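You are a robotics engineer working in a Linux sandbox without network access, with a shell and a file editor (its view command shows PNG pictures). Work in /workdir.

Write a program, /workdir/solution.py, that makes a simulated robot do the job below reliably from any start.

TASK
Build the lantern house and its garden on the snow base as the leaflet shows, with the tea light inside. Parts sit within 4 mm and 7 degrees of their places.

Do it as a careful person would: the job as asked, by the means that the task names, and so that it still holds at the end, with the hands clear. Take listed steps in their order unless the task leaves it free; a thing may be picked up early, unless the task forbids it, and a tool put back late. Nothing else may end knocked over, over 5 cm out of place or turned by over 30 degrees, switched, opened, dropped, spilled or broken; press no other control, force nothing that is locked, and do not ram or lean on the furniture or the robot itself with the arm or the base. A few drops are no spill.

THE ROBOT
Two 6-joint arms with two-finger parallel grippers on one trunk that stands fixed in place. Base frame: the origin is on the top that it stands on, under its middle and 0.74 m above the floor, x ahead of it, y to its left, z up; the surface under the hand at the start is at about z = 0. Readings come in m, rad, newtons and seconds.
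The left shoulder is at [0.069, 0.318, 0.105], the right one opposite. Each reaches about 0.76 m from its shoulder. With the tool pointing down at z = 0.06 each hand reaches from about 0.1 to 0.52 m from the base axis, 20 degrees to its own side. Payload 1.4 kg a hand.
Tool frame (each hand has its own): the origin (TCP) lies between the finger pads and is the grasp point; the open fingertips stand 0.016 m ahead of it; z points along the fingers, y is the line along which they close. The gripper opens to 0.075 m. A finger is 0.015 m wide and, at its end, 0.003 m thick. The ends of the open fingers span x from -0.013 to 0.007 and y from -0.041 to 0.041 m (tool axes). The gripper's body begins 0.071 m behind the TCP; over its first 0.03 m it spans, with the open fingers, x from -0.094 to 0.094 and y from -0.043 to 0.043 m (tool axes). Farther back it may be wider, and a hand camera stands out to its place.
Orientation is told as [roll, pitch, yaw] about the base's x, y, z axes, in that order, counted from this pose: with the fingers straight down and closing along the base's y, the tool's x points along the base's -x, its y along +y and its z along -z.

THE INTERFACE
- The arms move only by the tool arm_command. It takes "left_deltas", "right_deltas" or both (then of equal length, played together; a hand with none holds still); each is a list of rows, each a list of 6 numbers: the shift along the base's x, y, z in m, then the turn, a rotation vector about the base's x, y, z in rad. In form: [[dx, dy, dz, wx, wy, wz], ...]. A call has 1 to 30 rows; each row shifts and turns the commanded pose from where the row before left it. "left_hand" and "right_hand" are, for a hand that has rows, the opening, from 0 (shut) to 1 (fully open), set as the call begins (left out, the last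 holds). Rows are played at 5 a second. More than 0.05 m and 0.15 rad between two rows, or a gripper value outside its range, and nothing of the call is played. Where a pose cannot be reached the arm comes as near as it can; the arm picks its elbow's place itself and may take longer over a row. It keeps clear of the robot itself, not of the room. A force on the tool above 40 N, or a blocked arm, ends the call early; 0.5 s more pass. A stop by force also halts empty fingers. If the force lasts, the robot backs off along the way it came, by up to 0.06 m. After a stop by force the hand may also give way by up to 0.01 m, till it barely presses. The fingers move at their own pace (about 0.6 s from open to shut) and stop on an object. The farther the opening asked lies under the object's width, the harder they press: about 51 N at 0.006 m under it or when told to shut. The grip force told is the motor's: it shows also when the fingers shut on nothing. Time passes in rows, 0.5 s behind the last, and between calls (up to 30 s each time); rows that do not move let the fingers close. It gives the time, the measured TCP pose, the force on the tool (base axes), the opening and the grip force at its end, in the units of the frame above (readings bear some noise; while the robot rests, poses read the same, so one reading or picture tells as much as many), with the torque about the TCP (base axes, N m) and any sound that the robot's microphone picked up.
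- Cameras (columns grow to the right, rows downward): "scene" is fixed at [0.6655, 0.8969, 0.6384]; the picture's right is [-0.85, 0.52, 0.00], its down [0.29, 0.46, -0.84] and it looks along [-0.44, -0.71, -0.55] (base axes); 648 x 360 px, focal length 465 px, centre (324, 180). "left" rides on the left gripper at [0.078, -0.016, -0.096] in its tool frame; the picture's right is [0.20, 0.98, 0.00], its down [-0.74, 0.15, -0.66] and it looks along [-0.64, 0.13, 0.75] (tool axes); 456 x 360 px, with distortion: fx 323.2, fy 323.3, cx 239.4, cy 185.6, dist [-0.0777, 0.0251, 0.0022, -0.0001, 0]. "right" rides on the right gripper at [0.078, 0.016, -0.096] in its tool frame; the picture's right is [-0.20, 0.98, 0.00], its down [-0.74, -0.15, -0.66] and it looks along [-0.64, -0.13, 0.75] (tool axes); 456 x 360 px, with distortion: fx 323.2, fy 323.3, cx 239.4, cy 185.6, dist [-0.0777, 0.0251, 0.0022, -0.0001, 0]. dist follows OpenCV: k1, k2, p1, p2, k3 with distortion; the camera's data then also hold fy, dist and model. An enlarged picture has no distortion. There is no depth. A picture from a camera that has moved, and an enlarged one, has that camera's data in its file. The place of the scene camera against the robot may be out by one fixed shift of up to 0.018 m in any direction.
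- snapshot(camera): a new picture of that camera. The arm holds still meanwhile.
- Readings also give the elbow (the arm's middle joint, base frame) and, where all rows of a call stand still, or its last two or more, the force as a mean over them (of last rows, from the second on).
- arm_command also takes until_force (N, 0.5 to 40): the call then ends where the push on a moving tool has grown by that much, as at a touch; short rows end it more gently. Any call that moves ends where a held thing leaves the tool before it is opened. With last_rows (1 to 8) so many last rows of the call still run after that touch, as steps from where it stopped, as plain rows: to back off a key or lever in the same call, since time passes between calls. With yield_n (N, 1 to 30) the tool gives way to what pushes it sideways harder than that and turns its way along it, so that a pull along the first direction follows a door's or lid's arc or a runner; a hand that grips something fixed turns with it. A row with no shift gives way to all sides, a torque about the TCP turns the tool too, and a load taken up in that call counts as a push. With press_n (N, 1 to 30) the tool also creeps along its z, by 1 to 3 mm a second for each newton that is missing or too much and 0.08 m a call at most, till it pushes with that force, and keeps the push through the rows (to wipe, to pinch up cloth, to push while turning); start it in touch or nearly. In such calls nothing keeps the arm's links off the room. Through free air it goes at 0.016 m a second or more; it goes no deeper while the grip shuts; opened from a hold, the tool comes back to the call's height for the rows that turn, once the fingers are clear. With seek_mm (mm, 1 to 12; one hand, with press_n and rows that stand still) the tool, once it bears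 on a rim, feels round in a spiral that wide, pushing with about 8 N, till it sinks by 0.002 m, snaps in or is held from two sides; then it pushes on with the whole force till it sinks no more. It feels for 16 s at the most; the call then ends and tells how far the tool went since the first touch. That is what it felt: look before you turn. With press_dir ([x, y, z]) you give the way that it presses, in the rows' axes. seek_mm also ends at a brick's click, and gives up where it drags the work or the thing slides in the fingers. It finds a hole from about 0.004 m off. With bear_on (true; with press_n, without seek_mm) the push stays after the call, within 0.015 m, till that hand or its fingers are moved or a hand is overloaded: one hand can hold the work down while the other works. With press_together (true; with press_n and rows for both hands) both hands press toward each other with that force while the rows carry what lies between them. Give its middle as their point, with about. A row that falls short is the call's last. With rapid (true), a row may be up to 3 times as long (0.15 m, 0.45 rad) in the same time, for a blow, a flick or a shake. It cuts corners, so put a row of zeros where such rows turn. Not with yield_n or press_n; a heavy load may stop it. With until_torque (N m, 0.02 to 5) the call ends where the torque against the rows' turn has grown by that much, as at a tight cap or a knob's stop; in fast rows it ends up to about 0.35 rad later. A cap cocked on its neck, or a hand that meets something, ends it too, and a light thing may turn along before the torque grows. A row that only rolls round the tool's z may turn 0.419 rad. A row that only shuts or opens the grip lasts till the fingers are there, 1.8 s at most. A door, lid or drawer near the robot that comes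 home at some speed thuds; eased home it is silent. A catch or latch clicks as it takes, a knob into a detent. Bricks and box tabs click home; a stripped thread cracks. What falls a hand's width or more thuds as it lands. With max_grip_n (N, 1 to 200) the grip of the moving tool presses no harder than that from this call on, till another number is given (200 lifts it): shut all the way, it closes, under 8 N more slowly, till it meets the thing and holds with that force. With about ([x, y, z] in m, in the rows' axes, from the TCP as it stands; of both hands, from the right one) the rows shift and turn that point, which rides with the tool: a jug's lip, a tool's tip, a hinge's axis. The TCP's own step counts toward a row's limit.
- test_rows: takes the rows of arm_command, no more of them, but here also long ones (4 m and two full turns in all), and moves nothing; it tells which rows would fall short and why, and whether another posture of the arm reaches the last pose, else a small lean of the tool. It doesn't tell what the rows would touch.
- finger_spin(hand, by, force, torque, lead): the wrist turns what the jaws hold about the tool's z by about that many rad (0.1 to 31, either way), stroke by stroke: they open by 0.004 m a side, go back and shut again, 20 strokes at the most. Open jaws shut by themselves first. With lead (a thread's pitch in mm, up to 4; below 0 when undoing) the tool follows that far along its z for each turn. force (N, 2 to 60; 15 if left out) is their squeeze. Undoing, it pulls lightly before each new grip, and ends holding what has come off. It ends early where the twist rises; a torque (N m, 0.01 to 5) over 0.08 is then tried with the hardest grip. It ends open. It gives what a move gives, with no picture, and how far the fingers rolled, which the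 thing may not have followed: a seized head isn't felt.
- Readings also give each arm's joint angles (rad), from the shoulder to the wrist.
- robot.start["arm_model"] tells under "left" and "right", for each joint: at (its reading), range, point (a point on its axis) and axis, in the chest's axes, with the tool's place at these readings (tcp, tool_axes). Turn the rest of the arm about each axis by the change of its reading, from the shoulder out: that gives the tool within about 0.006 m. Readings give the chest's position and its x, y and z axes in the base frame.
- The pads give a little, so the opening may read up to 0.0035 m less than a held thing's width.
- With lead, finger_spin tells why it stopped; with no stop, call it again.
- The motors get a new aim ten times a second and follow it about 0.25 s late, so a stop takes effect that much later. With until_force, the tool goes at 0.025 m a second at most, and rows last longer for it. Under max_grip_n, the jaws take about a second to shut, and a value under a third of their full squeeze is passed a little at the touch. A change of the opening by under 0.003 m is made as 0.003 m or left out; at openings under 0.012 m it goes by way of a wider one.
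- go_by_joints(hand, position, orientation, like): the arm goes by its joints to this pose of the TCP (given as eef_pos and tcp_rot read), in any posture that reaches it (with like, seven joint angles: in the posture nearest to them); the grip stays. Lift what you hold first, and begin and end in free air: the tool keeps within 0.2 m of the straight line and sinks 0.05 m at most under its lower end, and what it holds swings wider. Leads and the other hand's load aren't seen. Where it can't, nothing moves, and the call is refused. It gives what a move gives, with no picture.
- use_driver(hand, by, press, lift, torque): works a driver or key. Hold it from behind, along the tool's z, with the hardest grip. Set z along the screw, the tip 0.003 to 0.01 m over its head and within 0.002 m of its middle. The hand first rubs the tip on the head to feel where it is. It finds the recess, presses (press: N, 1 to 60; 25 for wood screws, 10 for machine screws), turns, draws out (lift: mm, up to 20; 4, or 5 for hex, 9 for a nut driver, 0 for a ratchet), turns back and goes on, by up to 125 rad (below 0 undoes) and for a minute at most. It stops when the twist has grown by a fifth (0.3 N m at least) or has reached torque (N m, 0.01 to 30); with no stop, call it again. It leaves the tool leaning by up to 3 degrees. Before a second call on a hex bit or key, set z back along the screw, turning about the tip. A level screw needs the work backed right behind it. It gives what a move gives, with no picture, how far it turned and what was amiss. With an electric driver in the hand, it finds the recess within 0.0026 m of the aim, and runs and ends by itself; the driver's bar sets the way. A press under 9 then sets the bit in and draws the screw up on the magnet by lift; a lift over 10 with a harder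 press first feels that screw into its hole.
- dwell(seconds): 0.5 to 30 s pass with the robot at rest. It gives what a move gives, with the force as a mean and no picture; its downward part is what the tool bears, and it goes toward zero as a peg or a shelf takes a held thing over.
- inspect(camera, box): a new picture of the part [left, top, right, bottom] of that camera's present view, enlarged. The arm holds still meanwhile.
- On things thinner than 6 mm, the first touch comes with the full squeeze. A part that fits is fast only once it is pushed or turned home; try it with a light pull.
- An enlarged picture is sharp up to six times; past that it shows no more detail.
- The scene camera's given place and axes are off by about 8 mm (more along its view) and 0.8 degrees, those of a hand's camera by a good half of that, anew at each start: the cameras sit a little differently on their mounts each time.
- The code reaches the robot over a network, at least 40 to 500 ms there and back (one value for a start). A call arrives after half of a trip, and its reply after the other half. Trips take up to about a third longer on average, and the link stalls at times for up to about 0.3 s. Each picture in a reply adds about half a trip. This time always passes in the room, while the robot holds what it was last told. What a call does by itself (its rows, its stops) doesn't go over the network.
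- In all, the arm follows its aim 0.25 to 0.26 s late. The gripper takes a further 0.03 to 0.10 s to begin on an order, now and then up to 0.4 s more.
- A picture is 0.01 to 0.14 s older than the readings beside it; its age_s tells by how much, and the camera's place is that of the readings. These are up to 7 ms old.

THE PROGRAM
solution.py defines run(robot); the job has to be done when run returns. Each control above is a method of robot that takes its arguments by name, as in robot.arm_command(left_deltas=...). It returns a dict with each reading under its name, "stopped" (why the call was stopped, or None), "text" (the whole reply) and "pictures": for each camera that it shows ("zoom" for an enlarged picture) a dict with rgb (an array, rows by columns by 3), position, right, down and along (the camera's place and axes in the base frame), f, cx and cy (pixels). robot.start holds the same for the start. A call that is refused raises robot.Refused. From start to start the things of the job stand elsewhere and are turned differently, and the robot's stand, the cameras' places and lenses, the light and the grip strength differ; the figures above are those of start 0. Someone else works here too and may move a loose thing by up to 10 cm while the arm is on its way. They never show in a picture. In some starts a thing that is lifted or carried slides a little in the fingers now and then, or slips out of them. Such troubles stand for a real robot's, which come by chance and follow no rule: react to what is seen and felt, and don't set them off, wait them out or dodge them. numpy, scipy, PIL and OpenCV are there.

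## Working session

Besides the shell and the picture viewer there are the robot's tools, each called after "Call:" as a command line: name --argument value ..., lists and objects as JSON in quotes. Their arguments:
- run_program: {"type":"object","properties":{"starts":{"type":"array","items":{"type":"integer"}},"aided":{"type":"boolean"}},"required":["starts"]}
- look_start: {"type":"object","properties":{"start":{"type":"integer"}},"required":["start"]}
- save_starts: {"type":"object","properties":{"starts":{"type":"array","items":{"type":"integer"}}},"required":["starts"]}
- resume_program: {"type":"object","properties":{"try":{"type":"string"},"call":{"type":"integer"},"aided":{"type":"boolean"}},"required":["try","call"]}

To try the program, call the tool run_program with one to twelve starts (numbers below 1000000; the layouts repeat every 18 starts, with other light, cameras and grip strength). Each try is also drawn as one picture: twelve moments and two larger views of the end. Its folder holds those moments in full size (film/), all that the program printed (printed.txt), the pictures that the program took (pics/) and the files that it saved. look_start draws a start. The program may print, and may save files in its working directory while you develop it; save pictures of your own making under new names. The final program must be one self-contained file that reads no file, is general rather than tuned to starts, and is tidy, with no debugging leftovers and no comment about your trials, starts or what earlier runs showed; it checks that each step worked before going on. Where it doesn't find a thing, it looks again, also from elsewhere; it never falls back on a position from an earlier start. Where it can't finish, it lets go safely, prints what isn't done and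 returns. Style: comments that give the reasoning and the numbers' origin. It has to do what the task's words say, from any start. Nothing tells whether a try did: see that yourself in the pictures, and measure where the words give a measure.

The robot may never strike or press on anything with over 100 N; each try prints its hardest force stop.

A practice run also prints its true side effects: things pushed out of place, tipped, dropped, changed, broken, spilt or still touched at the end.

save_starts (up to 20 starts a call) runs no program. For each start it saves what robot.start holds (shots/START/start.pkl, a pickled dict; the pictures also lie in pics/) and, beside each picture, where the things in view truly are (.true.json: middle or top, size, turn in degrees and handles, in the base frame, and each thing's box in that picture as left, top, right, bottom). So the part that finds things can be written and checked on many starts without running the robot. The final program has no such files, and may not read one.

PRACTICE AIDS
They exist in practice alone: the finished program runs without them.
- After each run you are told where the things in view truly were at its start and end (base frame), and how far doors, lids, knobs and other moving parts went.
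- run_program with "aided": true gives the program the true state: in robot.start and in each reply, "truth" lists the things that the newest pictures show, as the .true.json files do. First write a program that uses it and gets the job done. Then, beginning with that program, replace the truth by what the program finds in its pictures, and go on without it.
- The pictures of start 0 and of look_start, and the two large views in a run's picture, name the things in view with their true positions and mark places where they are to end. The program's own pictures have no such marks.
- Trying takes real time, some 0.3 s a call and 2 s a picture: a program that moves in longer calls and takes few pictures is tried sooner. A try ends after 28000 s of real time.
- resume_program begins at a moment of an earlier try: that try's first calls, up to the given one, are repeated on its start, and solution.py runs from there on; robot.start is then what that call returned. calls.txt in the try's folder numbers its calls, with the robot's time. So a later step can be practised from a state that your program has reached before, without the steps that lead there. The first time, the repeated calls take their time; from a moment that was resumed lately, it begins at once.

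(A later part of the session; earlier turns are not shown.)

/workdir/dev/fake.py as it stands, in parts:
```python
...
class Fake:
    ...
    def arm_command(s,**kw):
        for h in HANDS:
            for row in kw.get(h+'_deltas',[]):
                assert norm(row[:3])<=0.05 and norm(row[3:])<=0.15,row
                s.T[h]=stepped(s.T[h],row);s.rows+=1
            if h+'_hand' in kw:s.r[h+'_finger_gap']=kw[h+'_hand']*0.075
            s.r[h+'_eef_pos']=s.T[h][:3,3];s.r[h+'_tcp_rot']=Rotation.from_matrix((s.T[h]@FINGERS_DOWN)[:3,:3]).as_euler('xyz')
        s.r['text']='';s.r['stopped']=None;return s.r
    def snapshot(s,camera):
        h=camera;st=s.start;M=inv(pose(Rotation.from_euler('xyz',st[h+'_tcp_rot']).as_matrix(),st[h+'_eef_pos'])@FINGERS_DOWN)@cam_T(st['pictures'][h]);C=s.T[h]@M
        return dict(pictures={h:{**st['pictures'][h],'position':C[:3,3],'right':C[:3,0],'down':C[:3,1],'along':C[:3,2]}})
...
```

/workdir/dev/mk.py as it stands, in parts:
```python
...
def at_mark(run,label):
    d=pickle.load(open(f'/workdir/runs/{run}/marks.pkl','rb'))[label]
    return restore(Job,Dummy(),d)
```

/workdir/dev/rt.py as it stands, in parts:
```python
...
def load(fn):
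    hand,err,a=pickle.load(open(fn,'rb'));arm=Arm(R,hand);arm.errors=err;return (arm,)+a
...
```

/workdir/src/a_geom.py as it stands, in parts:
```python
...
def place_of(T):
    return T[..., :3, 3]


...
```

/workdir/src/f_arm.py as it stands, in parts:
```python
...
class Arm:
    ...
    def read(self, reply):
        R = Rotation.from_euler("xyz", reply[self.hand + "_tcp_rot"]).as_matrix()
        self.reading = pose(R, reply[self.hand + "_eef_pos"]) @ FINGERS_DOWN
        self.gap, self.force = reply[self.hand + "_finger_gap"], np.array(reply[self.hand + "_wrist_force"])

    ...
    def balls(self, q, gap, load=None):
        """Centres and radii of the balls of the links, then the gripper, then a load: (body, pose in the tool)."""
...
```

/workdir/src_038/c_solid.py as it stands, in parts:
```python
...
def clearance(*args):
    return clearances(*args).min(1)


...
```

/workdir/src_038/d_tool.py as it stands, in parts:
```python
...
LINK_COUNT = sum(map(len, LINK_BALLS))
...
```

```bash
cd /workdir; cat src/g_plan.py; cat dev/mk.py; cd dev; OMP_NUM_THREADS=1 python - <<'E'
from lib import *
from mk import *
sc=at_mark('040_start90','over chimney')
d=pickle.load(open('../runs/040_start90/out.pkl','rb'))
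L,R=sc.arms
for n in (333,343,347):
    r=d[1][n-1][2]
    if 'left_eef_pos' not in r: continue
    L.read(r);R.read(r)
    cl,rl=L.balls(L.q,L.gap);cr,rr=R.balls(R.q,R.gap)
    ap=cdist(cl,cr)-rl[:,None]-rr
    print(n,place_of(L.pose),place_of(R.pose),L.gap,'apart',ap.min(),np.unravel_index(ap.argmin(),ap.shape),LINK_COUNT)
    for nm in('roof','chimney'):
        t=sc.things[nm];print('  ',nm,place_of(t.pose),[clearance(c[None],r_,[(t.body,t.pose,0)]) for c,r_ in((cl,rl),(cr,rr))])
E
```

```text
# ---------------------------------------------------------------- keeping clear

CEILING = 0.125                                          # no loose thing is taller, so a hand above it is safe from moved ones
TRAVEL_GAP = 0.02
JOINT_LEVER = np.array([0.35, 0.4, 0.3, 0.2, 0.18, 0.1])  # about how far the hand moves with a radian of each joint
# The foot, shoulder and upper arm are as big as test_rows shows the robot to take them.
FOOT = Body(block(70, 204, 57), rod(43, 0, 105))
SHOULDER_RADIUS, UPPER_ARM_RADIUS = 0.047, 0.038
MAST = Body(rod(50, 0, 90), rod(42, 0, 700, at=spot(0, 0, 60) @ turn(1, -0.29)))
WALL = Body(block(2400, 400, 1200))
STAND = Body(block(420, 190, 50))
# The cameras cannot look behind the robot, where walls and shelves may stand; the arms stay out of there.
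UNSEEN = [(WALL, spot(-430, 0, 0, 90), 0)] + [(WALL, spot(x, s * y, 0), 0) for s in (1, -1) for x, y in ((-1250, 630), (0, 960))]


def foot_pose(hand):
    return pose(p=arm_foot(hand) * LEVEL)


def own_gaps(arm, q, centres, radii):
    """The least gap between the hand's balls and the arm's own foot, shoulder and upper arm."""
    hand, radii = centres[:, LINK_COUNT - 3:], radii[LINK_COUNT - 3:]
    upper = apply(inv(link_frames(arm.hand, q)[0]), hand)
    from_axis = upper - np.clip(upper[..., 2:], 0, UPPER_ARM) * EZ
    apart = np.minimum(norm(upper) - SHOULDER_RADIUS, norm(from_axis) - UPPER_ARM_RADIUS) - radii
    return np.minimum(clearance(hand, radii, [(FOOT, foot_pose(arm.hand), 0)]), apart.min(1))


def gaps(arm, q, obstacles, gap, load=None):
    """For each posture, the gaps to each of the obstacles, the arm itself and the table, and its lowest height.

    The robot keeps clear of itself by its readings. Mostly it lets the hand go 2 mm nearer than these shapes say, but at
    the fingertips it may want up to 10 mm more; so the margin grows with each posture that it has refused."""
    centres, radii = arm.balls(q, gap, load)
    low = (centres[..., 2] - radii)[:, 2:].min(1)         # the first two balls belong to the shoulder
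    own = own_gaps(arm, q, centres, radii)
    near = own < 0.035
    if near.any():
        readings = arm.readings_of(q[near])
        own[near] = np.minimum(own[near], own_gaps(arm, readings, *arm.balls(readings, gap)) + (2 - 4 * len(arm.refused[:3])) * MM)
    refused = [norm((q - each) * JOINT_LEVER) - 0.02 for each in arm.refused]
    return np.column_stack([clearances(centres, radii, obstacles), own, low + 5 * MM, *refused]), low


def dense(corners, spacing=0.006):
    """Postures close together on the straight lines between these."""
    lengths = np.r_[0, np.cumsum(norm(np.diff(corners, axis=0) * JOINT_LEVER))]
    at = np.linspace(0, lengths[-1], int(lengths[-1] / spacing) + 2)
    return np.stack([np.interp(at, lengths, joint) for joint in np.transpose(corners)], 1)


def paced(hand, path, strides=0.04):
    """Rows along a dense path that move the hand by `strides` at most, and less at its start and end."""
    T = forward(hand, path)
    steps = step_between(T[:-1], T[1:])
    lengths = np.maximum(norm(steps[:, :3]), 0.3 * norm(steps[:, 3:])) + 1e-9
    gone = np.cumsum(lengths)
    strides = np.minimum(strides, 0.008 + 0.5 * np.minimum(gone, gone[-1] - gone))
    rows = np.r_[0, np.cumsum(lengths / strides)]
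    at = np.linspace(0, rows[-1], int(rows[-1]) + 2)[1:]
    return np.stack([np.interp(at, rows, joint) for joint in path.T], 1)


def lifted(arm, q, count):
    """Postures above this one. The wrist cannot point straight down high up, so they also lean outward and draw in."""
    T = forward(arm.hand, q)
    out = unit((place_of(T) - arm_foot(arm.hand)) * LEVEL)
    rise, lean, draw = RANDOM.uniform([0.015, -0.3, -0.3], [0.2, 1, 1], (count, 3)).T
    lean, draw = (np.maximum(x, 0)[:, None] * rise[:, None] for x in (lean, draw))
    q, room = arm.reach(stepped(T, np.c_[rise[:, None] * EZ - draw * out, 5 * lean * np.cross(out, EZ)]))
    return q[room > 0.03]


def route(arm, start, goal, obstacles, gap, load=None):
    """Rows of joint angles from start to goal, or None.

    Away from both ends they keep a wide gap and stay high; where that finds no way, a smaller `share` of both will do."""
    ends = np.array([start, goal])
    end_poses, (end_gaps, end_lows) = forward(arm.hand, ends), gaps(arm, ends, obstacles, gap, load)
    end_gaps = np.minimum(end_gaps, np.maximum(end_gaps.min(1, keepdims=True), 4 * MM))[:, None]
    least_room = min(0.03, joint_room(ends).min() - 0.01)

    def leeway(q):
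        """The gap at each posture, or -1 where it is too small or the hand too low."""
        apart = step_between(end_poses[:, None], forward(arm.hand, q))
        turned_by = 0.05 * norm(apart[..., 3:])
        gain = 0.1 * share * (norm(apart[..., :3]) + turned_by)[..., None]
        needed = (np.minimum(end_gaps, share * end_gaps) - 2 * MM + gain).min(0)
        floor = (end_lows[:, None] - 0.012 + share * (1.2 * norm(apart[..., :2]) + turned_by)).min(0)
        have, low = gaps(arm, q, obstacles, gap, load)
        free = (have >= np.minimum(needed, TRAVEL_GAP)).all(1) & (low >= np.minimum(floor, CEILING)) & (joint_room(q) > least_room)
        return np.where(free, np.maximum(have.min(1), 0), -1)

    for spread, share in ((0.1, 0.85), (0.3, 0.7), (0.2, 0.55), (0.6, 0.55), (0.3, 0.4), (0.2, 0.25)):
        above = np.vstack([ends, lifted(arm, start, 50), lifted(arm, goal, 50), *arm.trail])
        a, b = RANDOM.choice(above, (2, 100))
        nodes = np.vstack([above[2:], a + RANDOM.random((100, 1)) * (b - a) + RANDOM.normal(0, spread, (100, 6))])
        nodes = np.vstack([ends, nodes[leeway(nodes) >= 0]])
        lengths, checked = cdist(nodes * JOINT_LEVER, nodes * JOINT_LEVER) + 0.01, np.zeros((len(nodes),) * 2, bool)
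        for _ in range(120):
            following = dijkstra(lengths, indices=1, return_predecessors=True)[1]
            chain = [0]
            while following[chain[-1]] >= 0:
                chain.append(following[chain[-1]])
            if chain[-1] != 1:
                break
            for i, j in zip(chain, chain[1:]):
                blocked = [] if checked[i, j] else leeway(dense(nodes[[i, j]], 0.012)) < 0
                if any(blocked):
                    lengths[i, j] = lengths[j, i] = np.inf
                    near = i if blocked.argmax() <= blocked[::-1].argmax() else j
                    lengths[near, ~checked[near]] *= 1.25     # other ways from beside an obstacle are likely to meet it too
                    lengths[:, near] = lengths[near]
                    break
                checked[i, j] = checked[j, i] = True
            else:
                path = dense(nodes[chain])
                return paced(arm.hand, path, np.clip(1.2 * leeway(path)[1:], 0.01, 0.04))


# ---------------------------------------------------------------- where to look from

def views(arm, points, obstacles, distances):
    """Free postures above the ceiling that look at some of the points, and which points each of them shows.

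    Near the arm's foot few views are within its reach, so the most promising of many are shaken about and sifted again."""
    least, most = [-np.pi, -np.pi, 0.1, distances[0], 0, -0.2], [np.pi, np.pi, 1.15, distances[1], 0.35, 0.2]
    draws, targets = RANDOM.uniform(least, most, (30000, 6)), RANDOM.choice(points, 30000)
    for keep in (500, 800):
        azimuth, roll, tilt, distance, up, aside = draws.T
        cameras = (pose(p=targets) @ turn(2, azimuth) @ turn(1, np.pi - tilt) @ turn(2, roll)
                   @ shift(z=-distance) @ turn(0, -up) @ turn(1, aside))
        q, room = arm.reach(cameras @ inv(arm.mount))
        best = np.argsort(-np.minimum(room, 0.1), kind="stable")[:keep]
        again = RANDOM.choice(best, 15000)
        draws, targets = np.clip(RANDOM.normal(draws[again], [0.25, 0.25, 0.15, 0.03, 0.1, 0.1]), least, most), targets[again]
    q, cameras = (x[best[room[best] > 0.1]] for x in (q, cameras))
    have, low = gaps(arm, q, obstacles, arm.gap, arm.cargo())
    free = (have.min(1) > TRAVEL_GAP) & (low > CEILING + arm.doubt)
    q, seen = q[free], apply(inv(cameras[free]), points)
    margin = cv2.dilate(np.pad(arm.blind(arm.gap, arm.lens)[1:-1, 1:-1], 1, constant_values=1), np.ones((21, 21), np.uint8))
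    return q, (sample(margin, arm.lens.pixels(seen), outside=1) < 0.01) & (norm(seen) < 1.5 * distances[1])


def viewpoints(arm, points, distances, obstacles, screens):
    """Such postures, which points each shows past the screens, and the lines from the points to the cameras."""
    q, shown = (x[:200] for x in views(arm, points, obstacles, distances))
    eyes = place_of(forward(arm.hand, q) @ arm.mount)
    covered = hidden(np.repeat(eyes, len(points), 0), np.tile(points, (len(eyes), 1)), [*screens, (MAST, np.eye(4), 0)])
    return q, shown & ~covered.reshape(shown.shape), eyes - points.mean(0)
# restore a Job from a mark, with a robot that only follows commands
from lib import *
exec(open('/workdir/dev/common.py').read())
class Dummy:
    n=0;truth={}
def at_mark(run,label):
    d=pickle.load(open(f'/workdir/runs/{run}/marks.pkl','rb'))[label]
    return restore(Job,Dummy(),d)
343 [0.3074 0.3986 0.2365] [0.2806 0.2947 0.1799] 0.0328 apart 0.0714805726827531 (56, 51) 14
   roof [0.2828 0.304  0.0698] [array([0.04]), array([0.0186])]
   chimney [0.2843 0.3044 0.1372] [array([0.04]), array([-0.0011])]
347 [0.3074 0.3987 0.2365] [0.2807 0.2949 0.1811] 0.0328 apart 0.06951236194345373 (61, 51) 14
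   roof [0.2828 0.304  0.0698] [array([0.04]), array([0.0207])]
   chimney [0.2844 0.3046 0.1385] [array([0.04]), array([0.0061])]
```

```bash
cd /workdir; cp solution.py /tmp/sol_040.py; cat > solution.py <<'E'
def show(tag,r):
    print(tag,r.get('right_eef_pos'),r.get('right_finger_gap'),r.get('right_wrist_force'),[(x['name'][:6],x['centre'],x['tilt']) for x in r.get('truth',[]) if x['name'] in('grey roof','orange chimney')], [l for l in r['text'].splitlines() if not l.startswith(('left','right','time','chest'))])
def run(robot):
    show('start',robot.start)
    show('still',robot.arm_command(right_deltas=[[0]*6]*3))
    for g in (0.0225,0.026,0.0295,0.033):
        show(g,robot.arm_command(right_deltas=[[0]*6]*3,right_hand=g/0.075))
        robot.snapshot(camera='right')
E
```

```text
(no output)
```

Call:
resume_program --try "040_start90" --call 346 --aided true

```text
start 90: the program ran to its end; ended at 867 s after 9 calls; force stops 0; side effects: none; picture: runs/041_start90/film.png
truly, at the start (base frame, m): snow base middle [0.28, 0.32, 0.01], turned 131.0 degrees; battery tea light middle [0.142, 0.146, 0.019], turned 175.0 degrees; red door gable middle [0.491, 0.376, 0.066], turned -129.0 degrees; white back gable middle [0.533, 0.341, 0.066], turned -129.0 degrees; side wall middle [0.406, 0.445, 0.043], turned -129.0 degrees; side wall middle [0.448, 0.411, 0.043], turned -129.0 degrees; picket fence middle [0.363, 0.48, 0.029], turned -129.0 degrees; grey roof middle [0.467, 0.18, 0.04], turned -132.0 degrees; orange chimney middle [0.033, 0.16, 0.021], turned -120.0 degrees; tall fir tree middle [0.245, -0.149, 0.055], turned 54.0 degrees; small fir tree middle [0.059, 0.104, 0.038], turned 54.0 degrees; wooden snowman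 middle [0.299, 0.042, 0.038], turned 123.0 degrees; star post middle [0.196, -0.056, 0.063], turned -133.0 degrees; black top hat middle [0.259, 0.14, 0.009], turned -68.0 degrees; garden block middle [0.22, -0.03, 0.008], turned -133.0 degrees; lantern house leaflet middle [0.556, -0.004, 0.133], turned -135.0 degrees
truly, at the end (base frame, m): snow base middle [0.28, 0.32, 0.01], turned 131.0 degrees; red door gable middle [0.304, 0.334, 0.07], turned 131.0 degrees; side wall middle [0.299, 0.274, 0.047], turned -139.0 degrees; side wall middle [0.244, 0.339, 0.047], turned -139.0 degrees; picket fence middle [0.363, 0.48, 0.029], turned -129.0 degrees; grey roof middle [0.27, 0.305, 0.113], turned -49.0 degrees; orange chimney middle [0.27, 0.305, 0.162], turned 145.0 degrees; tall fir tree middle [0.245, -0.149, 0.055], turned 54.0 degrees; wooden snowman middle [0.299, 0.042, 0.038], turned 123.0 degrees; star post middle [0.196, -0.056, 0.063], turned -133.0 degrees; black top hat middle [0.259, 0.14, 0.009], turned -68.0 degrees; wall block middle [0.452, 0.407, 0.008], turned -129.0 degrees; garden block middle [0.22, -0.03, 0.008], turned -133.0 degrees; lantern house leaflet middle [0.556, -0.004, 0.133], turned -135.0 degrees
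start [0.2725, 0.2915, 0.1867] 0.0191 [-1.2, -2.0, -2.1] [('grey r', [0.27, 0.305, 0.113], 0), ('orange', [0.27, 0.304, 0.163], 1)] []
still [0.2725, 0.2914, 0.1869] 0.0191 [-0.8, -1.8, -1.1] [('grey r', [0.27, 0.305, 0.113], 0), ('orange', [0.27, 0.304, 0.163], 1)] []
0.0225 [0.2726, 0.2914, 0.187] 0.0222 [0.1, -0.3, 0.2] [('grey r', [0.27, 0.305, 0.113], 0), ('orange', [0.27, 0.305, 0.162], 0)] []
0.026 [0.2727, 0.2913, 0.187] 0.0261 [-0.5, 1.3, -0.2] [('grey r', [0.27, 0.305, 0.113], 0), ('orange', [0.27, 0.305, 0.162], 0)] []
0.0295 [0.2725, 0.2914, 0.187] 0.0293 [-0.1, -0.7, 0.0] [('grey r', [0.27, 0.305, 0.113], 0), ('orange', [0.27, 0.305, 0.162], 0)] []
0.033 [0.2726, 0.2914, 0.187] 0.0331 [-0.1, 0.4, 0.6] [('grey r', [0.27, 0.305, 0.113], 0), ('orange', [0.27, 0.305, 0.162], 0)] []
```

```bash
cd /workdir; cat > solution.py <<'E'
def show(tag,r):
    print(tag,r.get('right_eef_pos'),r.get('right_finger_gap'),r.get('right_wrist_force'),[(x['name'][:6],x['centre'],x['tilt']) for x in r.get('truth',[]) if x['name'] in('grey roof','orange chimney')], [l for l in r['text'].splitlines() if not l.startswith(('left','right','time','chest'))])
def run(robot):
    show('start',robot.start)
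    show('open',robot.arm_command(right_deltas=[[0]*6]*3,right_hand=0.4373333333333334))
    show('still',robot.arm_command(right_deltas=[[0]*6]*3))
E
```

```text
(no output)
```

Call:
resume_program --try "040_start90" --call 346 --aided true

```text
start 90: the program ran to its end; ended at 863 s after 2 calls; force stops 0; side effects: none; picture: runs/042_start90/film.png
truly, at the start (base frame, m): snow base middle [0.28, 0.32, 0.01], turned 131.0 degrees; battery tea light middle [0.142, 0.146, 0.019], turned 175.0 degrees; red door gable middle [0.491, 0.376, 0.066], turned -129.0 degrees; white back gable middle [0.533, 0.341, 0.066], turned -129.0 degrees; side wall middle [0.406, 0.445, 0.043], turned -129.0 degrees; side wall middle [0.448, 0.411, 0.043], turned -129.0 degrees; picket fence middle [0.363, 0.48, 0.029], turned -129.0 degrees; grey roof middle [0.467, 0.18, 0.04], turned -132.0 degrees; orange chimney middle [0.033, 0.16, 0.021], turned -120.0 degrees; tall fir tree middle [0.245, -0.149, 0.055], turned 54.0 degrees; small fir tree middle [0.059, 0.104, 0.038], turned 54.0 degrees; wooden snowman middle [0.299, 0.042, 0.038], turned 123.0 degrees; star post middle [0.196, -0.056, 0.063], turned -133.0 degrees; black top hat middle [0.259, 0.14, 0.009], turned -68.0 degrees; garden block middle [0.22, -0.03, 0.008], turned -133.0 degrees; lantern house leaflet middle [0.556, -0.004, 0.133], turned -135.0 degrees
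truly, at the end (base frame, m): snow base middle [0.28, 0.32, 0.01], turned 131.0 degrees; red door gable middle [0.306, 0.335, 0.07], turned 131.0 degrees; side wall middle [0.244, 0.339, 0.047], turned -139.0 degrees; picket fence middle [0.363, 0.48, 0.029], turned -129.0 degrees; grey roof middle [0.276, 0.31, 0.113], turned -49.0 degrees; orange chimney middle [0.271, 0.31, 0.168], turned 144.0 degrees; tall fir tree middle [0.245, -0.149, 0.055], turned 54.0 degrees; small fir tree middle [0.059, 0.104, 0.038], turned 54.0 degrees; wooden snowman middle [0.299, 0.042, 0.038], turned 123.0 degrees; star post middle [0.196, -0.056, 0.063], turned -133.0 degrees; black top hat middle [0.259, 0.14, 0.009], turned -68.0 degrees; wall block middle [0.452, 0.407, 0.008], turned -129.0 degrees; garden block middle [0.22, -0.03, 0.008], turned -133.0 degrees; lantern house leaflet middle [0.556, -0.004, 0.133], turned -135.0 degrees
start [0.2725, 0.2915, 0.1867] 0.0191 [-1.2, -2.0, -2.1] [('grey r', [0.27, 0.305, 0.113], 0), ('orange', [0.27, 0.304, 0.163], 1)] []
open [0.2726, 0.2914, 0.1869] 0.0331 [-0.4, -0.7, -0.5] [('grey r', [0.276, 0.31, 0.113], 0), ('orange', [0.271, 0.31, 0.168], 16)] []
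still [0.2726, 0.2914, 0.1869] 0.0331 [0.1, -0.3, 0.2] [('grey r', [0.276, 0.31, 0.113], 0), ('orange', [0.271, 0.31, 0.168], 16)] []
```

```bash
cd /workdir; cat > solution.py <<'E'
def show(tag,r):
    print(tag,r.get('right_eef_pos'),r.get('right_finger_gap'),r.get('right_wrist_force'),[(x['name'][:6],x['centre'],x['tilt']) for x in r.get('truth',[]) if x['name'] in('grey roof','orange chimney')], [l for l in r['text'].splitlines() if not l.startswith(('left','right','time','chest'))])
def run(robot):
    show('still',robot.arm_command(right_deltas=[[0]*6]*3))
    show('open',robot.arm_command(right_deltas=[[0]*6]*3,right_hand=0.4373333333333334))
E
```

```text
(no output)
```

Call:
resume_program --try "040_start90" --call 346 --aided true

```text
start 90: the program ran to its end; ended at 863 s after 2 calls; force stops 0; side effects: none; picture: runs/043_start90/film.png
truly, at the start (base frame, m): snow base middle [0.28, 0.32, 0.01], turned 131.0 degrees; battery tea light middle [0.142, 0.146, 0.019], turned 175.0 degrees; red door gable middle [0.491, 0.376, 0.066], turned -129.0 degrees; white back gable middle [0.533, 0.341, 0.066], turned -129.0 degrees; side wall middle [0.406, 0.445, 0.043], turned -129.0 degrees; side wall middle [0.448, 0.411, 0.043], turned -129.0 degrees; picket fence middle [0.363, 0.48, 0.029], turned -129.0 degrees; grey roof middle [0.467, 0.18, 0.04], turned -132.0 degrees; orange chimney middle [0.033, 0.16, 0.021], turned -120.0 degrees; tall fir tree middle [0.245, -0.149, 0.055], turned 54.0 degrees; small fir tree middle [0.059, 0.104, 0.038], turned 54.0 degrees; wooden snowman middle [0.299, 0.042, 0.038], turned 123.0 degrees; star post middle [0.196, -0.056, 0.063], turned -133.0 degrees; black top hat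 middle [0.259, 0.14, 0.009], turned -68.0 degrees; garden block middle [0.22, -0.03, 0.008], turned -133.0 degrees; lantern house leaflet middle [0.556, -0.004, 0.133], turned -135.0 degrees
truly, at the end (base frame, m): snow base middle [0.28, 0.32, 0.01], turned 131.0 degrees; red door gable middle [0.304, 0.334, 0.07], turned 131.0 degrees; side wall middle [0.244, 0.339, 0.047], turned -139.0 degrees; picket fence middle [0.363, 0.48, 0.029], turned -129.0 degrees; grey roof middle [0.27, 0.305, 0.113], turned -49.0 degrees; orange chimney middle [0.27, 0.305, 0.162], turned 145.0 degrees; tall fir tree middle [0.245, -0.149, 0.055], turned 54.0 degrees; small fir tree middle [0.059, 0.104, 0.038], turned 54.0 degrees; wooden snowman middle [0.299, 0.042, 0.038], turned 123.0 degrees; star post middle [0.196, -0.056, 0.063], turned -133.0 degrees; black top hat middle [0.259, 0.14, 0.009], turned -68.0 degrees; wall block middle [0.452, 0.407, 0.008], turned -129.0 degrees; garden block middle [0.22, -0.03, 0.008], turned -133.0 degrees; lantern house leaflet middle [0.556, -0.004, 0.133], turned -135.0 degrees
still [0.2725, 0.2914, 0.1869] 0.0191 [-0.8, -1.8, -1.1] [('grey r', [0.27, 0.305, 0.113], 0), ('orange', [0.27, 0.304, 0.163], 1)] []
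open [0.2726, 0.2914, 0.187] 0.0331 [0.1, -0.3, 0.2] [('grey r', [0.27, 0.305, 0.113], 0), ('orange', [0.27, 0.305, 0.162], 0)] []
```

```bash
cd /workdir; cat > solution.py <<'E'
def show(tag,r):
    print(tag,r.get('right_eef_pos'),r.get('right_finger_gap'),r.get('right_wrist_force'),[(x['name'][:6],x['centre'],x['tilt']) for x in r.get('truth',[]) if x['name'] in('grey roof','orange chimney')], [l for l in r['text'].splitlines() if not l.startswith(('left','right','time','chest'))])
def run(robot):
    show('ease',robot.arm_command(right_deltas=[[0]*6]*2,right_hand=0.0231/0.075))
    show('open',robot.arm_command(right_deltas=[[0]*6]*3,right_hand=0.4373333333333334))
E
```

```text
(no output)
```

Call:
resume_program --try "040_start90" --call 346 --aided true

```text
start 90: the program ran to its end; ended at 863 s after 2 calls; force stops 0; side effects: none; picture: runs/044_start90/film.png
truly, at the start (base frame, m): snow base middle [0.28, 0.32, 0.01], turned 131.0 degrees; battery tea light middle [0.142, 0.146, 0.019], turned 175.0 degrees; red door gable middle [0.491, 0.376, 0.066], turned -129.0 degrees; white back gable middle [0.533, 0.341, 0.066], turned -129.0 degrees; side wall middle [0.406, 0.445, 0.043], turned -129.0 degrees; side wall middle [0.448, 0.411, 0.043], turned -129.0 degrees; picket fence middle [0.363, 0.48, 0.029], turned -129.0 degrees; grey roof middle [0.467, 0.18, 0.04], turned -132.0 degrees; orange chimney middle [0.033, 0.16, 0.021], turned -120.0 degrees; tall fir tree middle [0.245, -0.149, 0.055], turned 54.0 degrees; small fir tree middle [0.059, 0.104, 0.038], turned 54.0 degrees; wooden snowman middle [0.299, 0.042, 0.038], turned 123.0 degrees; star post middle [0.196, -0.056, 0.063], turned -133.0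 degrees; black top hat middle [0.259, 0.14, 0.009], turned -68.0 degrees; garden block middle [0.22, -0.03, 0.008], turned -133.0 degrees; lantern house leaflet middle [0.556, -0.004, 0.133], turned -135.0 degrees
truly, at the end (base frame, m): snow base middle [0.28, 0.32, 0.01], turned 131.0 degrees; red door gable middle [0.306, 0.335, 0.07], turned 131.0 degrees; side wall middle [0.244, 0.339, 0.047], turned -139.0 degrees; picket fence middle [0.363, 0.48, 0.029], turned -129.0 degrees; grey roof middle [0.276, 0.31, 0.113], turned -49.0 degrees; orange chimney middle [0.276, 0.309, 0.162], turned 145.0 degrees; tall fir tree middle [0.245, -0.149, 0.055], turned 54.0 degrees; small fir tree middle [0.059, 0.104, 0.038], turned 54.0 degrees; wooden snowman middle [0.299, 0.042, 0.038], turned 123.0 degrees; star post middle [0.196, -0.056, 0.063], turned -133.0 degrees; black top hat middle [0.259, 0.14, 0.009], turned -68.0 degrees; wall block middle [0.452, 0.407, 0.008], turned -129.0 degrees; garden block middle [0.22, -0.03, 0.008], turned -133.0 degrees; lantern house leaflet middle [0.556, -0.004, 0.133], turned -135.0 degrees
ease [0.2726, 0.2914, 0.1869] 0.023 [-0.4, -0.7, -0.5] [('grey r', [0.276, 0.31, 0.113], 0), ('orange', [0.275, 0.31, 0.162], 4)] []
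open [0.2727, 0.2913, 0.1869] 0.0331 [0.1, -0.2, 0.2] [('grey r', [0.276, 0.31, 0.113], 0), ('orange', [0.276, 0.309, 0.162], 0)] []
```

```bash
cd /workdir; cat src/c_solid.py; cat dev/ed.py dev/lib.py
```

```text
# ---------------------------------------------------------------- paints
# Brightness when lit, red against green and blue against green (logarithms, for a picture scaled to white), then how
# far brightness and colour stray. Measured on the things in pictures from both hands, under different lights.

WHITE = (0.05, -0.01, 0.01, 0.2, 0.05)
RED = (-0.9, 0.87, 0.05, 0.3, 0.14)
DARK_GREEN = (-1.0, -0.45, -0.23, 0.3, 0.1)
LIGHT_GREEN = (-0.75, -0.34, -0.48, 0.3, 0.09)
ORANGE = (-0.7, 0.52, -0.42, 0.35, 0.11)
GOLD = (-0.5, 0.27, -0.9, 0.35, 0.2)
AMBER = (-0.45, 0.24, -0.55, 0.3, 0.12)
BLUE = (-0.75, -0.42, 0.52, 0.35, 0.2)
SLATE = (-1.05, -0.07, 0.09, 0.3, 0.05)
BLACK = (-1.25, -0.01, 0.02, 0.3, 0.07)
WOOD = (-0.7, 0.28, -0.31, 0.3, 0.07)
BEECH = (-0.55, 0.25, -0.28, 0.3, 0.05)
BIRCH = (-0.25, 0.13, -0.23, 0.25, 0.06)
OAK = (-0.5, 0.16, -0.22, 0.25, 0.05)


# ---------------------------------------------------------------- solids
# A solid gives distances (for clearance and for what hides what), points on its skin (for colours and for carried
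# things) and edges (for fitting it into a picture). An edge is a row of five vectors and a colour: its place, its
# direction, the normals of its two faces, and the way out of the solid.

def along(corners, spacing, closed=True):
    """Points spread along a polygon, and the direction of its side at each."""
    points, directions = [], []
    for a, b in zip(corners, np.roll(corners, -1, 0) if closed else corners[1:]):
        n = max(1, int(round(norm(b - a) / spacing)))
        points.append(a + ((np.arange(n) + 0.5) / n)[:, None] * (b - a))
        directions.append(np.tile(unit(b - a), (n, 1)))
    return np.vstack(points), np.vstack(directions)


def edge_rows(point, direction, face_a, face_b, out=None):
    out = face_a + face_b if out is None else out
    return np.stack(np.broadcast_arrays(point, direction, face_a, face_b, out), -2).reshape(-1, 5, 3)


def carried(T, rows):
    """Rows of one place and some directions, seen from the frame that T leads to."""
    rows = rows @ T[:3, :3].T
    rows[:, 0] += place_of(T)
    return rows


def swept(vectors, angles):
    """Vectors turned about z by each of the angles."""
    return apply(turn(2, angles), vectors)


class Solid:
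    """An outline (mm, in x and z, anticlockwise) extruded along y or, with no thickness, turned about z."""
    CELL, BORDER = 0.4 * MM, 0.02

    def __init__(self, outline, thickness=None, paint=WHITE, at=None):
        flat = np.array(outline, float) * MM
        self.corners = np.insert(flat, 1, 0, 1)
        self.half = None if thickness is None else thickness * MM / 2
        self.paint, self.at = paint, np.eye(4) if at is None else at
        self.size = np.ptp(flat, axis=0).max()
        if not self.half:
            flat = np.vstack([flat, flat[::-1] * [-1, 1]])
        self.low, self.high = flat.min(0) - self.BORDER, flat.max(0) + self.BORDER
        self.cell = max(self.CELL, self.size / 400)
        mask = np.zeros(np.ceil((self.high - self.low) / self.cell).astype(int)[::-1] + 1, np.uint8)
        cv2.fillPoly(mask, [np.round((flat - self.low) / self.cell * 16).astype(np.int32)], 1, shift=4)
        outside, inside = (cv2.distanceTransform(m, cv2.DIST_L2, cv2.DIST_MASK_PRECISE) for m in (1 - mask, mask))
        self.table = np.where(mask, 1 - inside, outside) * self.cell

    def distance(self, points):
        """Signed distance from the solid."""
        points = (points - place_of(self.at)) @ self.at[:3, :3]
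        u = points[..., 0] if self.half else np.hypot(points[..., 0], points[..., 1])
        v = points[..., 2]
        uc, vc = np.clip(u, self.low[0], self.high[0]), np.clip(v, self.low[1], self.high[1])
        d = self.table[((vc - self.low[1]) / self.cell + 0.5).astype(int), ((uc - self.low[0]) / self.cell + 0.5).astype(int)]
        d = d + 0.85 * np.hypot(u - uc, v - vc)
        if not self.half:
            return d
        e = np.abs(points[..., 1]) - self.half
        return np.minimum(np.maximum(d, e), 0) + np.hypot(np.maximum(d, 0), np.maximum(e, 0))

    def skin(self, spacing):
        """Rows of a point on the surface and the normal there, about evenly spread."""
        rim, direction = along(self.corners, spacing, closed=bool(self.half))
        rows = np.stack([rim, np.cross(EY, direction)], 1)
        if self.half:
            x, z = combinations(*(np.arange(a + spacing / 2, b, spacing) for a, b in zip(rim.min(0)[::2], rim.max(0)[::2])))
            grid = np.stack([x, 0 * x, z], -1)
            grid = grid[self.distance(apply(self.at, grid)) < 0]
            layers = along(np.outer([-1, 1], self.half * EY), spacing, closed=False)[0]
            rows = [rows + [y, 0 * y] for y in layers]
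            rows += [np.stack([grid + s * self.half * EY, 0 * grid + s * EY], 1) for s in (-1, 1)]
        else:
            rows = [swept(row, np.linspace(0, 2 * np.pi, int(2 * np.pi * row[0, 0] / spacing) + 1, endpoint=False) + k)
                    for k, row in enumerate(rows)]
        return carried(self.at, np.vstack(rows))

    def edges(self, coarseness=1):
        spacing = max(2 * MM, self.size / 45) * coarseness
        point, direction = along(self.corners, spacing, closed=bool(self.half))
        normal = np.cross(EY, direction)
        ahead = unit(np.roll(self.corners, -1, 0) - self.corners)
        behind = np.roll(ahead, 1, 0)
        convex = np.cross(ahead, behind)[:, 1] > 1e-6
        if not self.half:
            convex &= self.corners[:, 0] > 0
        corner, before, after = self.corners[convex], np.cross(EY, behind[convex]), np.cross(EY, ahead[convex])
        if self.half:
            rows = [edge_rows(point + s * self.half * EY, direction, s * EY, normal) for s in (-1, 1)]
            rows += [edge_rows(corner + y, EY, before, after)
                     for y in along(np.outer([-1, 1], self.half * EY), spacing, closed=False)[0]]
        else:
            half_facet = np.pi / max(12, int(min(48, 2 * np.pi * self.corners[:, 0].max() / (1.5 * MM)) / coarseness))
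            a = np.arange(half_facet, 2 * np.pi, 2 * half_facet)
            rows = [edge_rows(swept(point, a), swept(direction, a), swept(normal, a - half_facet), swept(normal, a + half_facet)),
                    edge_rows(swept(corner, a), swept(EY[None], a), swept(before, a), swept(after, a))]
        return carried(self.at, np.vstack(rows))


class Mark:
    """A line (mm) drawn on a flat face; seen from the side of `facing`, the paint lies to its left."""

    def __init__(self, corners, facing, paint, closed=True):
        self.corners, self.facing, self.paint, self.closed = np.array(corners, float) * MM, facing, paint, closed
        self.at = np.eye(4)

    def edges(self):
        point, direction = along(self.corners, 2.5 * MM, self.closed)
        return carried(self.at, edge_rows(point, direction, self.facing, np.zeros(3), np.cross(direction, self.facing)))


class Body:
    """The shape of a thing: solids, and marks on them, in one frame. Its sketch is a coarse set of its main edges."""

    def __init__(self, *pieces):
        self.pieces = pieces
        self.solids = [p for p in pieces if isinstance(p, Solid)]
        self.skin, self.skin_paint = painted(self.solids, [s.skin(max(4 * MM, s.size / 18)) for s in self.solids])
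        self.dots, self.top = self.skin[::len(self.skin) // 40 + 1, 0], self.skin[self.skin[:, 1, 2] > 0.5, 0]
        self.edges, self.edge_paint = painted(pieces, [p.edges() for p in pieces])
        plain = [s for s in self.solids if s.size > 5 * MM]
        self.sketch, self.sketch_paint = painted(plain, [s.edges(coarseness=4) for s in plain])
        self.lumps, self.paints = [s.edges(coarseness=4)[:, 0] for s in plain], {s.paint for s in plain}
        self.middle = (self.edges[:, 0].min(0) + self.edges[:, 0].max(0)) / 2
        self.radius = norm(self.edges[:, 0] - self.middle).max()

    def distance(self, points):
        return np.min([np.ones(points.shape[:-1])] + [s.distance(points) for s in self.solids], 0)

    def pieces_at(self, T):
        pieces = [copy.copy(p) for p in self.pieces]
        for piece in pieces:
            piece.at = T @ piece.at
        return pieces


def painted(pieces, rows):
    """The rows of all the pieces in one array, and the paint of each row."""
    paints = np.repeat([p.paint for p in pieces], [len(r) for r in rows], 0)
    return np.vstack(rows or [np.zeros((0, 2, 3))]), paints.astype(np.float32)


class Balls:
    """A cluster of balls that can stand in for a body as an obstacle."""

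    def __init__(self, centres, radii):
        self.centres, self.radii, self.middle = centres, radii, centres.mean(0)
        self.radius = (norm(centres - self.middle) + radii).max()

    def distance(self, points):
        return (cdist(points.reshape(-1, 3), self.centres) - self.radii).min(1).reshape(points.shape[:-1])


def rectangle(x0, x1, z0, z1):
    return [(x0, z0), (x1, z0), (x1, z1), (x0, z1)]


def arc(radius, x, z, first, last, count):
    return [(x + radius * np.cos(a), z + radius * np.sin(a)) for a in np.linspace(first, last, count) * DEG]


def mirrored(right_half):
    return right_half + [(-x, z) for x, z in right_half[::-1] if x > 0]


def block(length, width, height, paint=WHITE):
    return Solid(rectangle(-length / 2, length / 2, 0, height), width, paint)


def turned(profile, paint=WHITE, at=None):
    return Solid([(0, profile[0][1])] + profile + [(0, profile[-1][1])], None, paint, at)


def rod(radius, z0, z1, paint=WHITE, at=None):
    return turned([(radius, z0), (radius, z1)], paint, at)


def clearances(centres, radii, obstacles, enough=0.04):
    """Least gap between each set of balls (k x n x 3) and each obstacle (body, pose, extra margin), up to `enough`."""
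    gaps = np.full((len(centres), len(obstacles)), float(enough))
    flat = centres.reshape(-1, 3)
    all_radii = np.tile(radii, len(centres))
    squares = (flat ** 2).sum(-1)
    for k, (body, T, margin) in enumerate(obstacles):
        middle = apply(T, body.middle[None])[0]
        near = np.nonzero(squares - 2 * flat @ middle + middle @ middle < (body.radius + margin + enough + all_radii) ** 2)[0]
        if len(near):
            np.minimum.at(gaps[:, k], near // len(radii), body.distance(apply(inv(T), flat[near])) - all_radii[near] - margin)
    return gaps


def clearance(*args):
    return clearances(*args).min(1)


def hidden(eye, points, obstacles):
    """Which of the points one of the obstacles hides from the eye, or each from its own."""
    length = norm(eye - points)
    ray = (eye - points) / length[:, None]
    result = np.zeros(len(points), bool)
    for body, T, _ in obstacles:
        to_middle = apply(T, body.middle[None])[0] - points
        nearest = (to_middle * ray).sum(1)
        half_chord = np.sqrt(np.maximum(body.radius ** 2 - (to_middle ** 2).sum(1) + nearest ** 2, 0))
        first, last = np.maximum(nearest - half_chord, 0), np.minimum(nearest + half_chord, length)
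        k = np.nonzero((last > first) & ~result)[0]
        steps = first[k, None] + (last - first)[k, None] * np.linspace(0, 1, 40) ** 1.4
        samples = points[k, None] + steps[..., None] * ray[k, None]
        result[k] = (body.distance(apply(inv(T), samples)) <= 0).any(1)
    return result
def sub(fn,a,b):
    fn='/workdir/src/'+fn.removesuffix('.py')+'.py';s=open(fn).read();assert s.count(a)==1,(fn,a,s.count(a));open(fn,'w').write(s.replace(a,b))
def between(fn,a,b,new):
    fn='/workdir/src/'+fn.removesuffix('.py')+'.py';s=open(fn).read();assert s.count(a)==1,(fn,a,s.count(a));i=s.index(a);j=s.index(b,i+1) if b else len(s);open(fn,'w').write(s[:i]+new+s[j:])
import sys,pickle,time,glob,os
for _f in sorted(glob.glob('/workdir/src/*.py')): exec(compile(open(_f).read(),_f,'exec'))
sys.path.insert(0,'/workdir/dev')
from v import grid,gam
from layouts import layout
np.set_printoptions(precision=4,suppress=True,linewidth=170)
cam_T=camera_pose
def overlay(pic,body,T,obs=(),s=2,g=0.7,im=None,col=(255,0,255)):
    if im is None: im=cv2.resize(gam(pic.rgb,g),None,fx=s,fy=s,interpolation=cv2.INTER_CUBIC)
    o=Outline(pic,body,T,obs,2);px,cr=o.pixels,o.creases
    for p,c in zip(px,cr): cv2.circle(im,tuple(np.round(((p+.5)*s-.5)*16).astype(int)),12,(0,255,255) if c else col,-1,cv2.LINE_AA,4)
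    return im
NAMES={'snow base':'base','battery tea light':'tea light','red door gable':'red gable','white back gable':'white gable','picket fence':'fence','grey roof':'roof','orange chimney':'chimney','tall fir tree':'tall tree','small fir tree':'small tree','wooden snowman':'snowman','star post':'star','black top hat':'hat','garden block':'garden block','wall block':'rack','lantern house leaflet':'leaflet'}
def true_poses(L):
    P={NAMES[t['name']]:standing(*t['centre'][:2],t['foot_top_z'][0],t['yaw']*DEG) for t in L if t['name'] in NAMES}
    if 'rack' not in P: P['rack']=P['white gable']@spot(0,-105,-6.5)
    for n,y in RACK_SLOTS.items():
        if n not in P: P[n]=P['rack']@spot(0,y,6.5)
    if 'leaflet' not in P: P['leaflet']=standing(0.645,P['base'][1,3],0,-np.pi/2)
    return P
def repic(x):
    rgb,f,c,d,T,bl=x[:6];p=Picture(dict(rgb=rgb,f=f[0],fy=f[1],cx=c[0],cy=c[1],dist=d),pose(rot(rotvec(T[:3,:3])),T[:3,3]));p.blind=bl.astype(np.float32);return p
```

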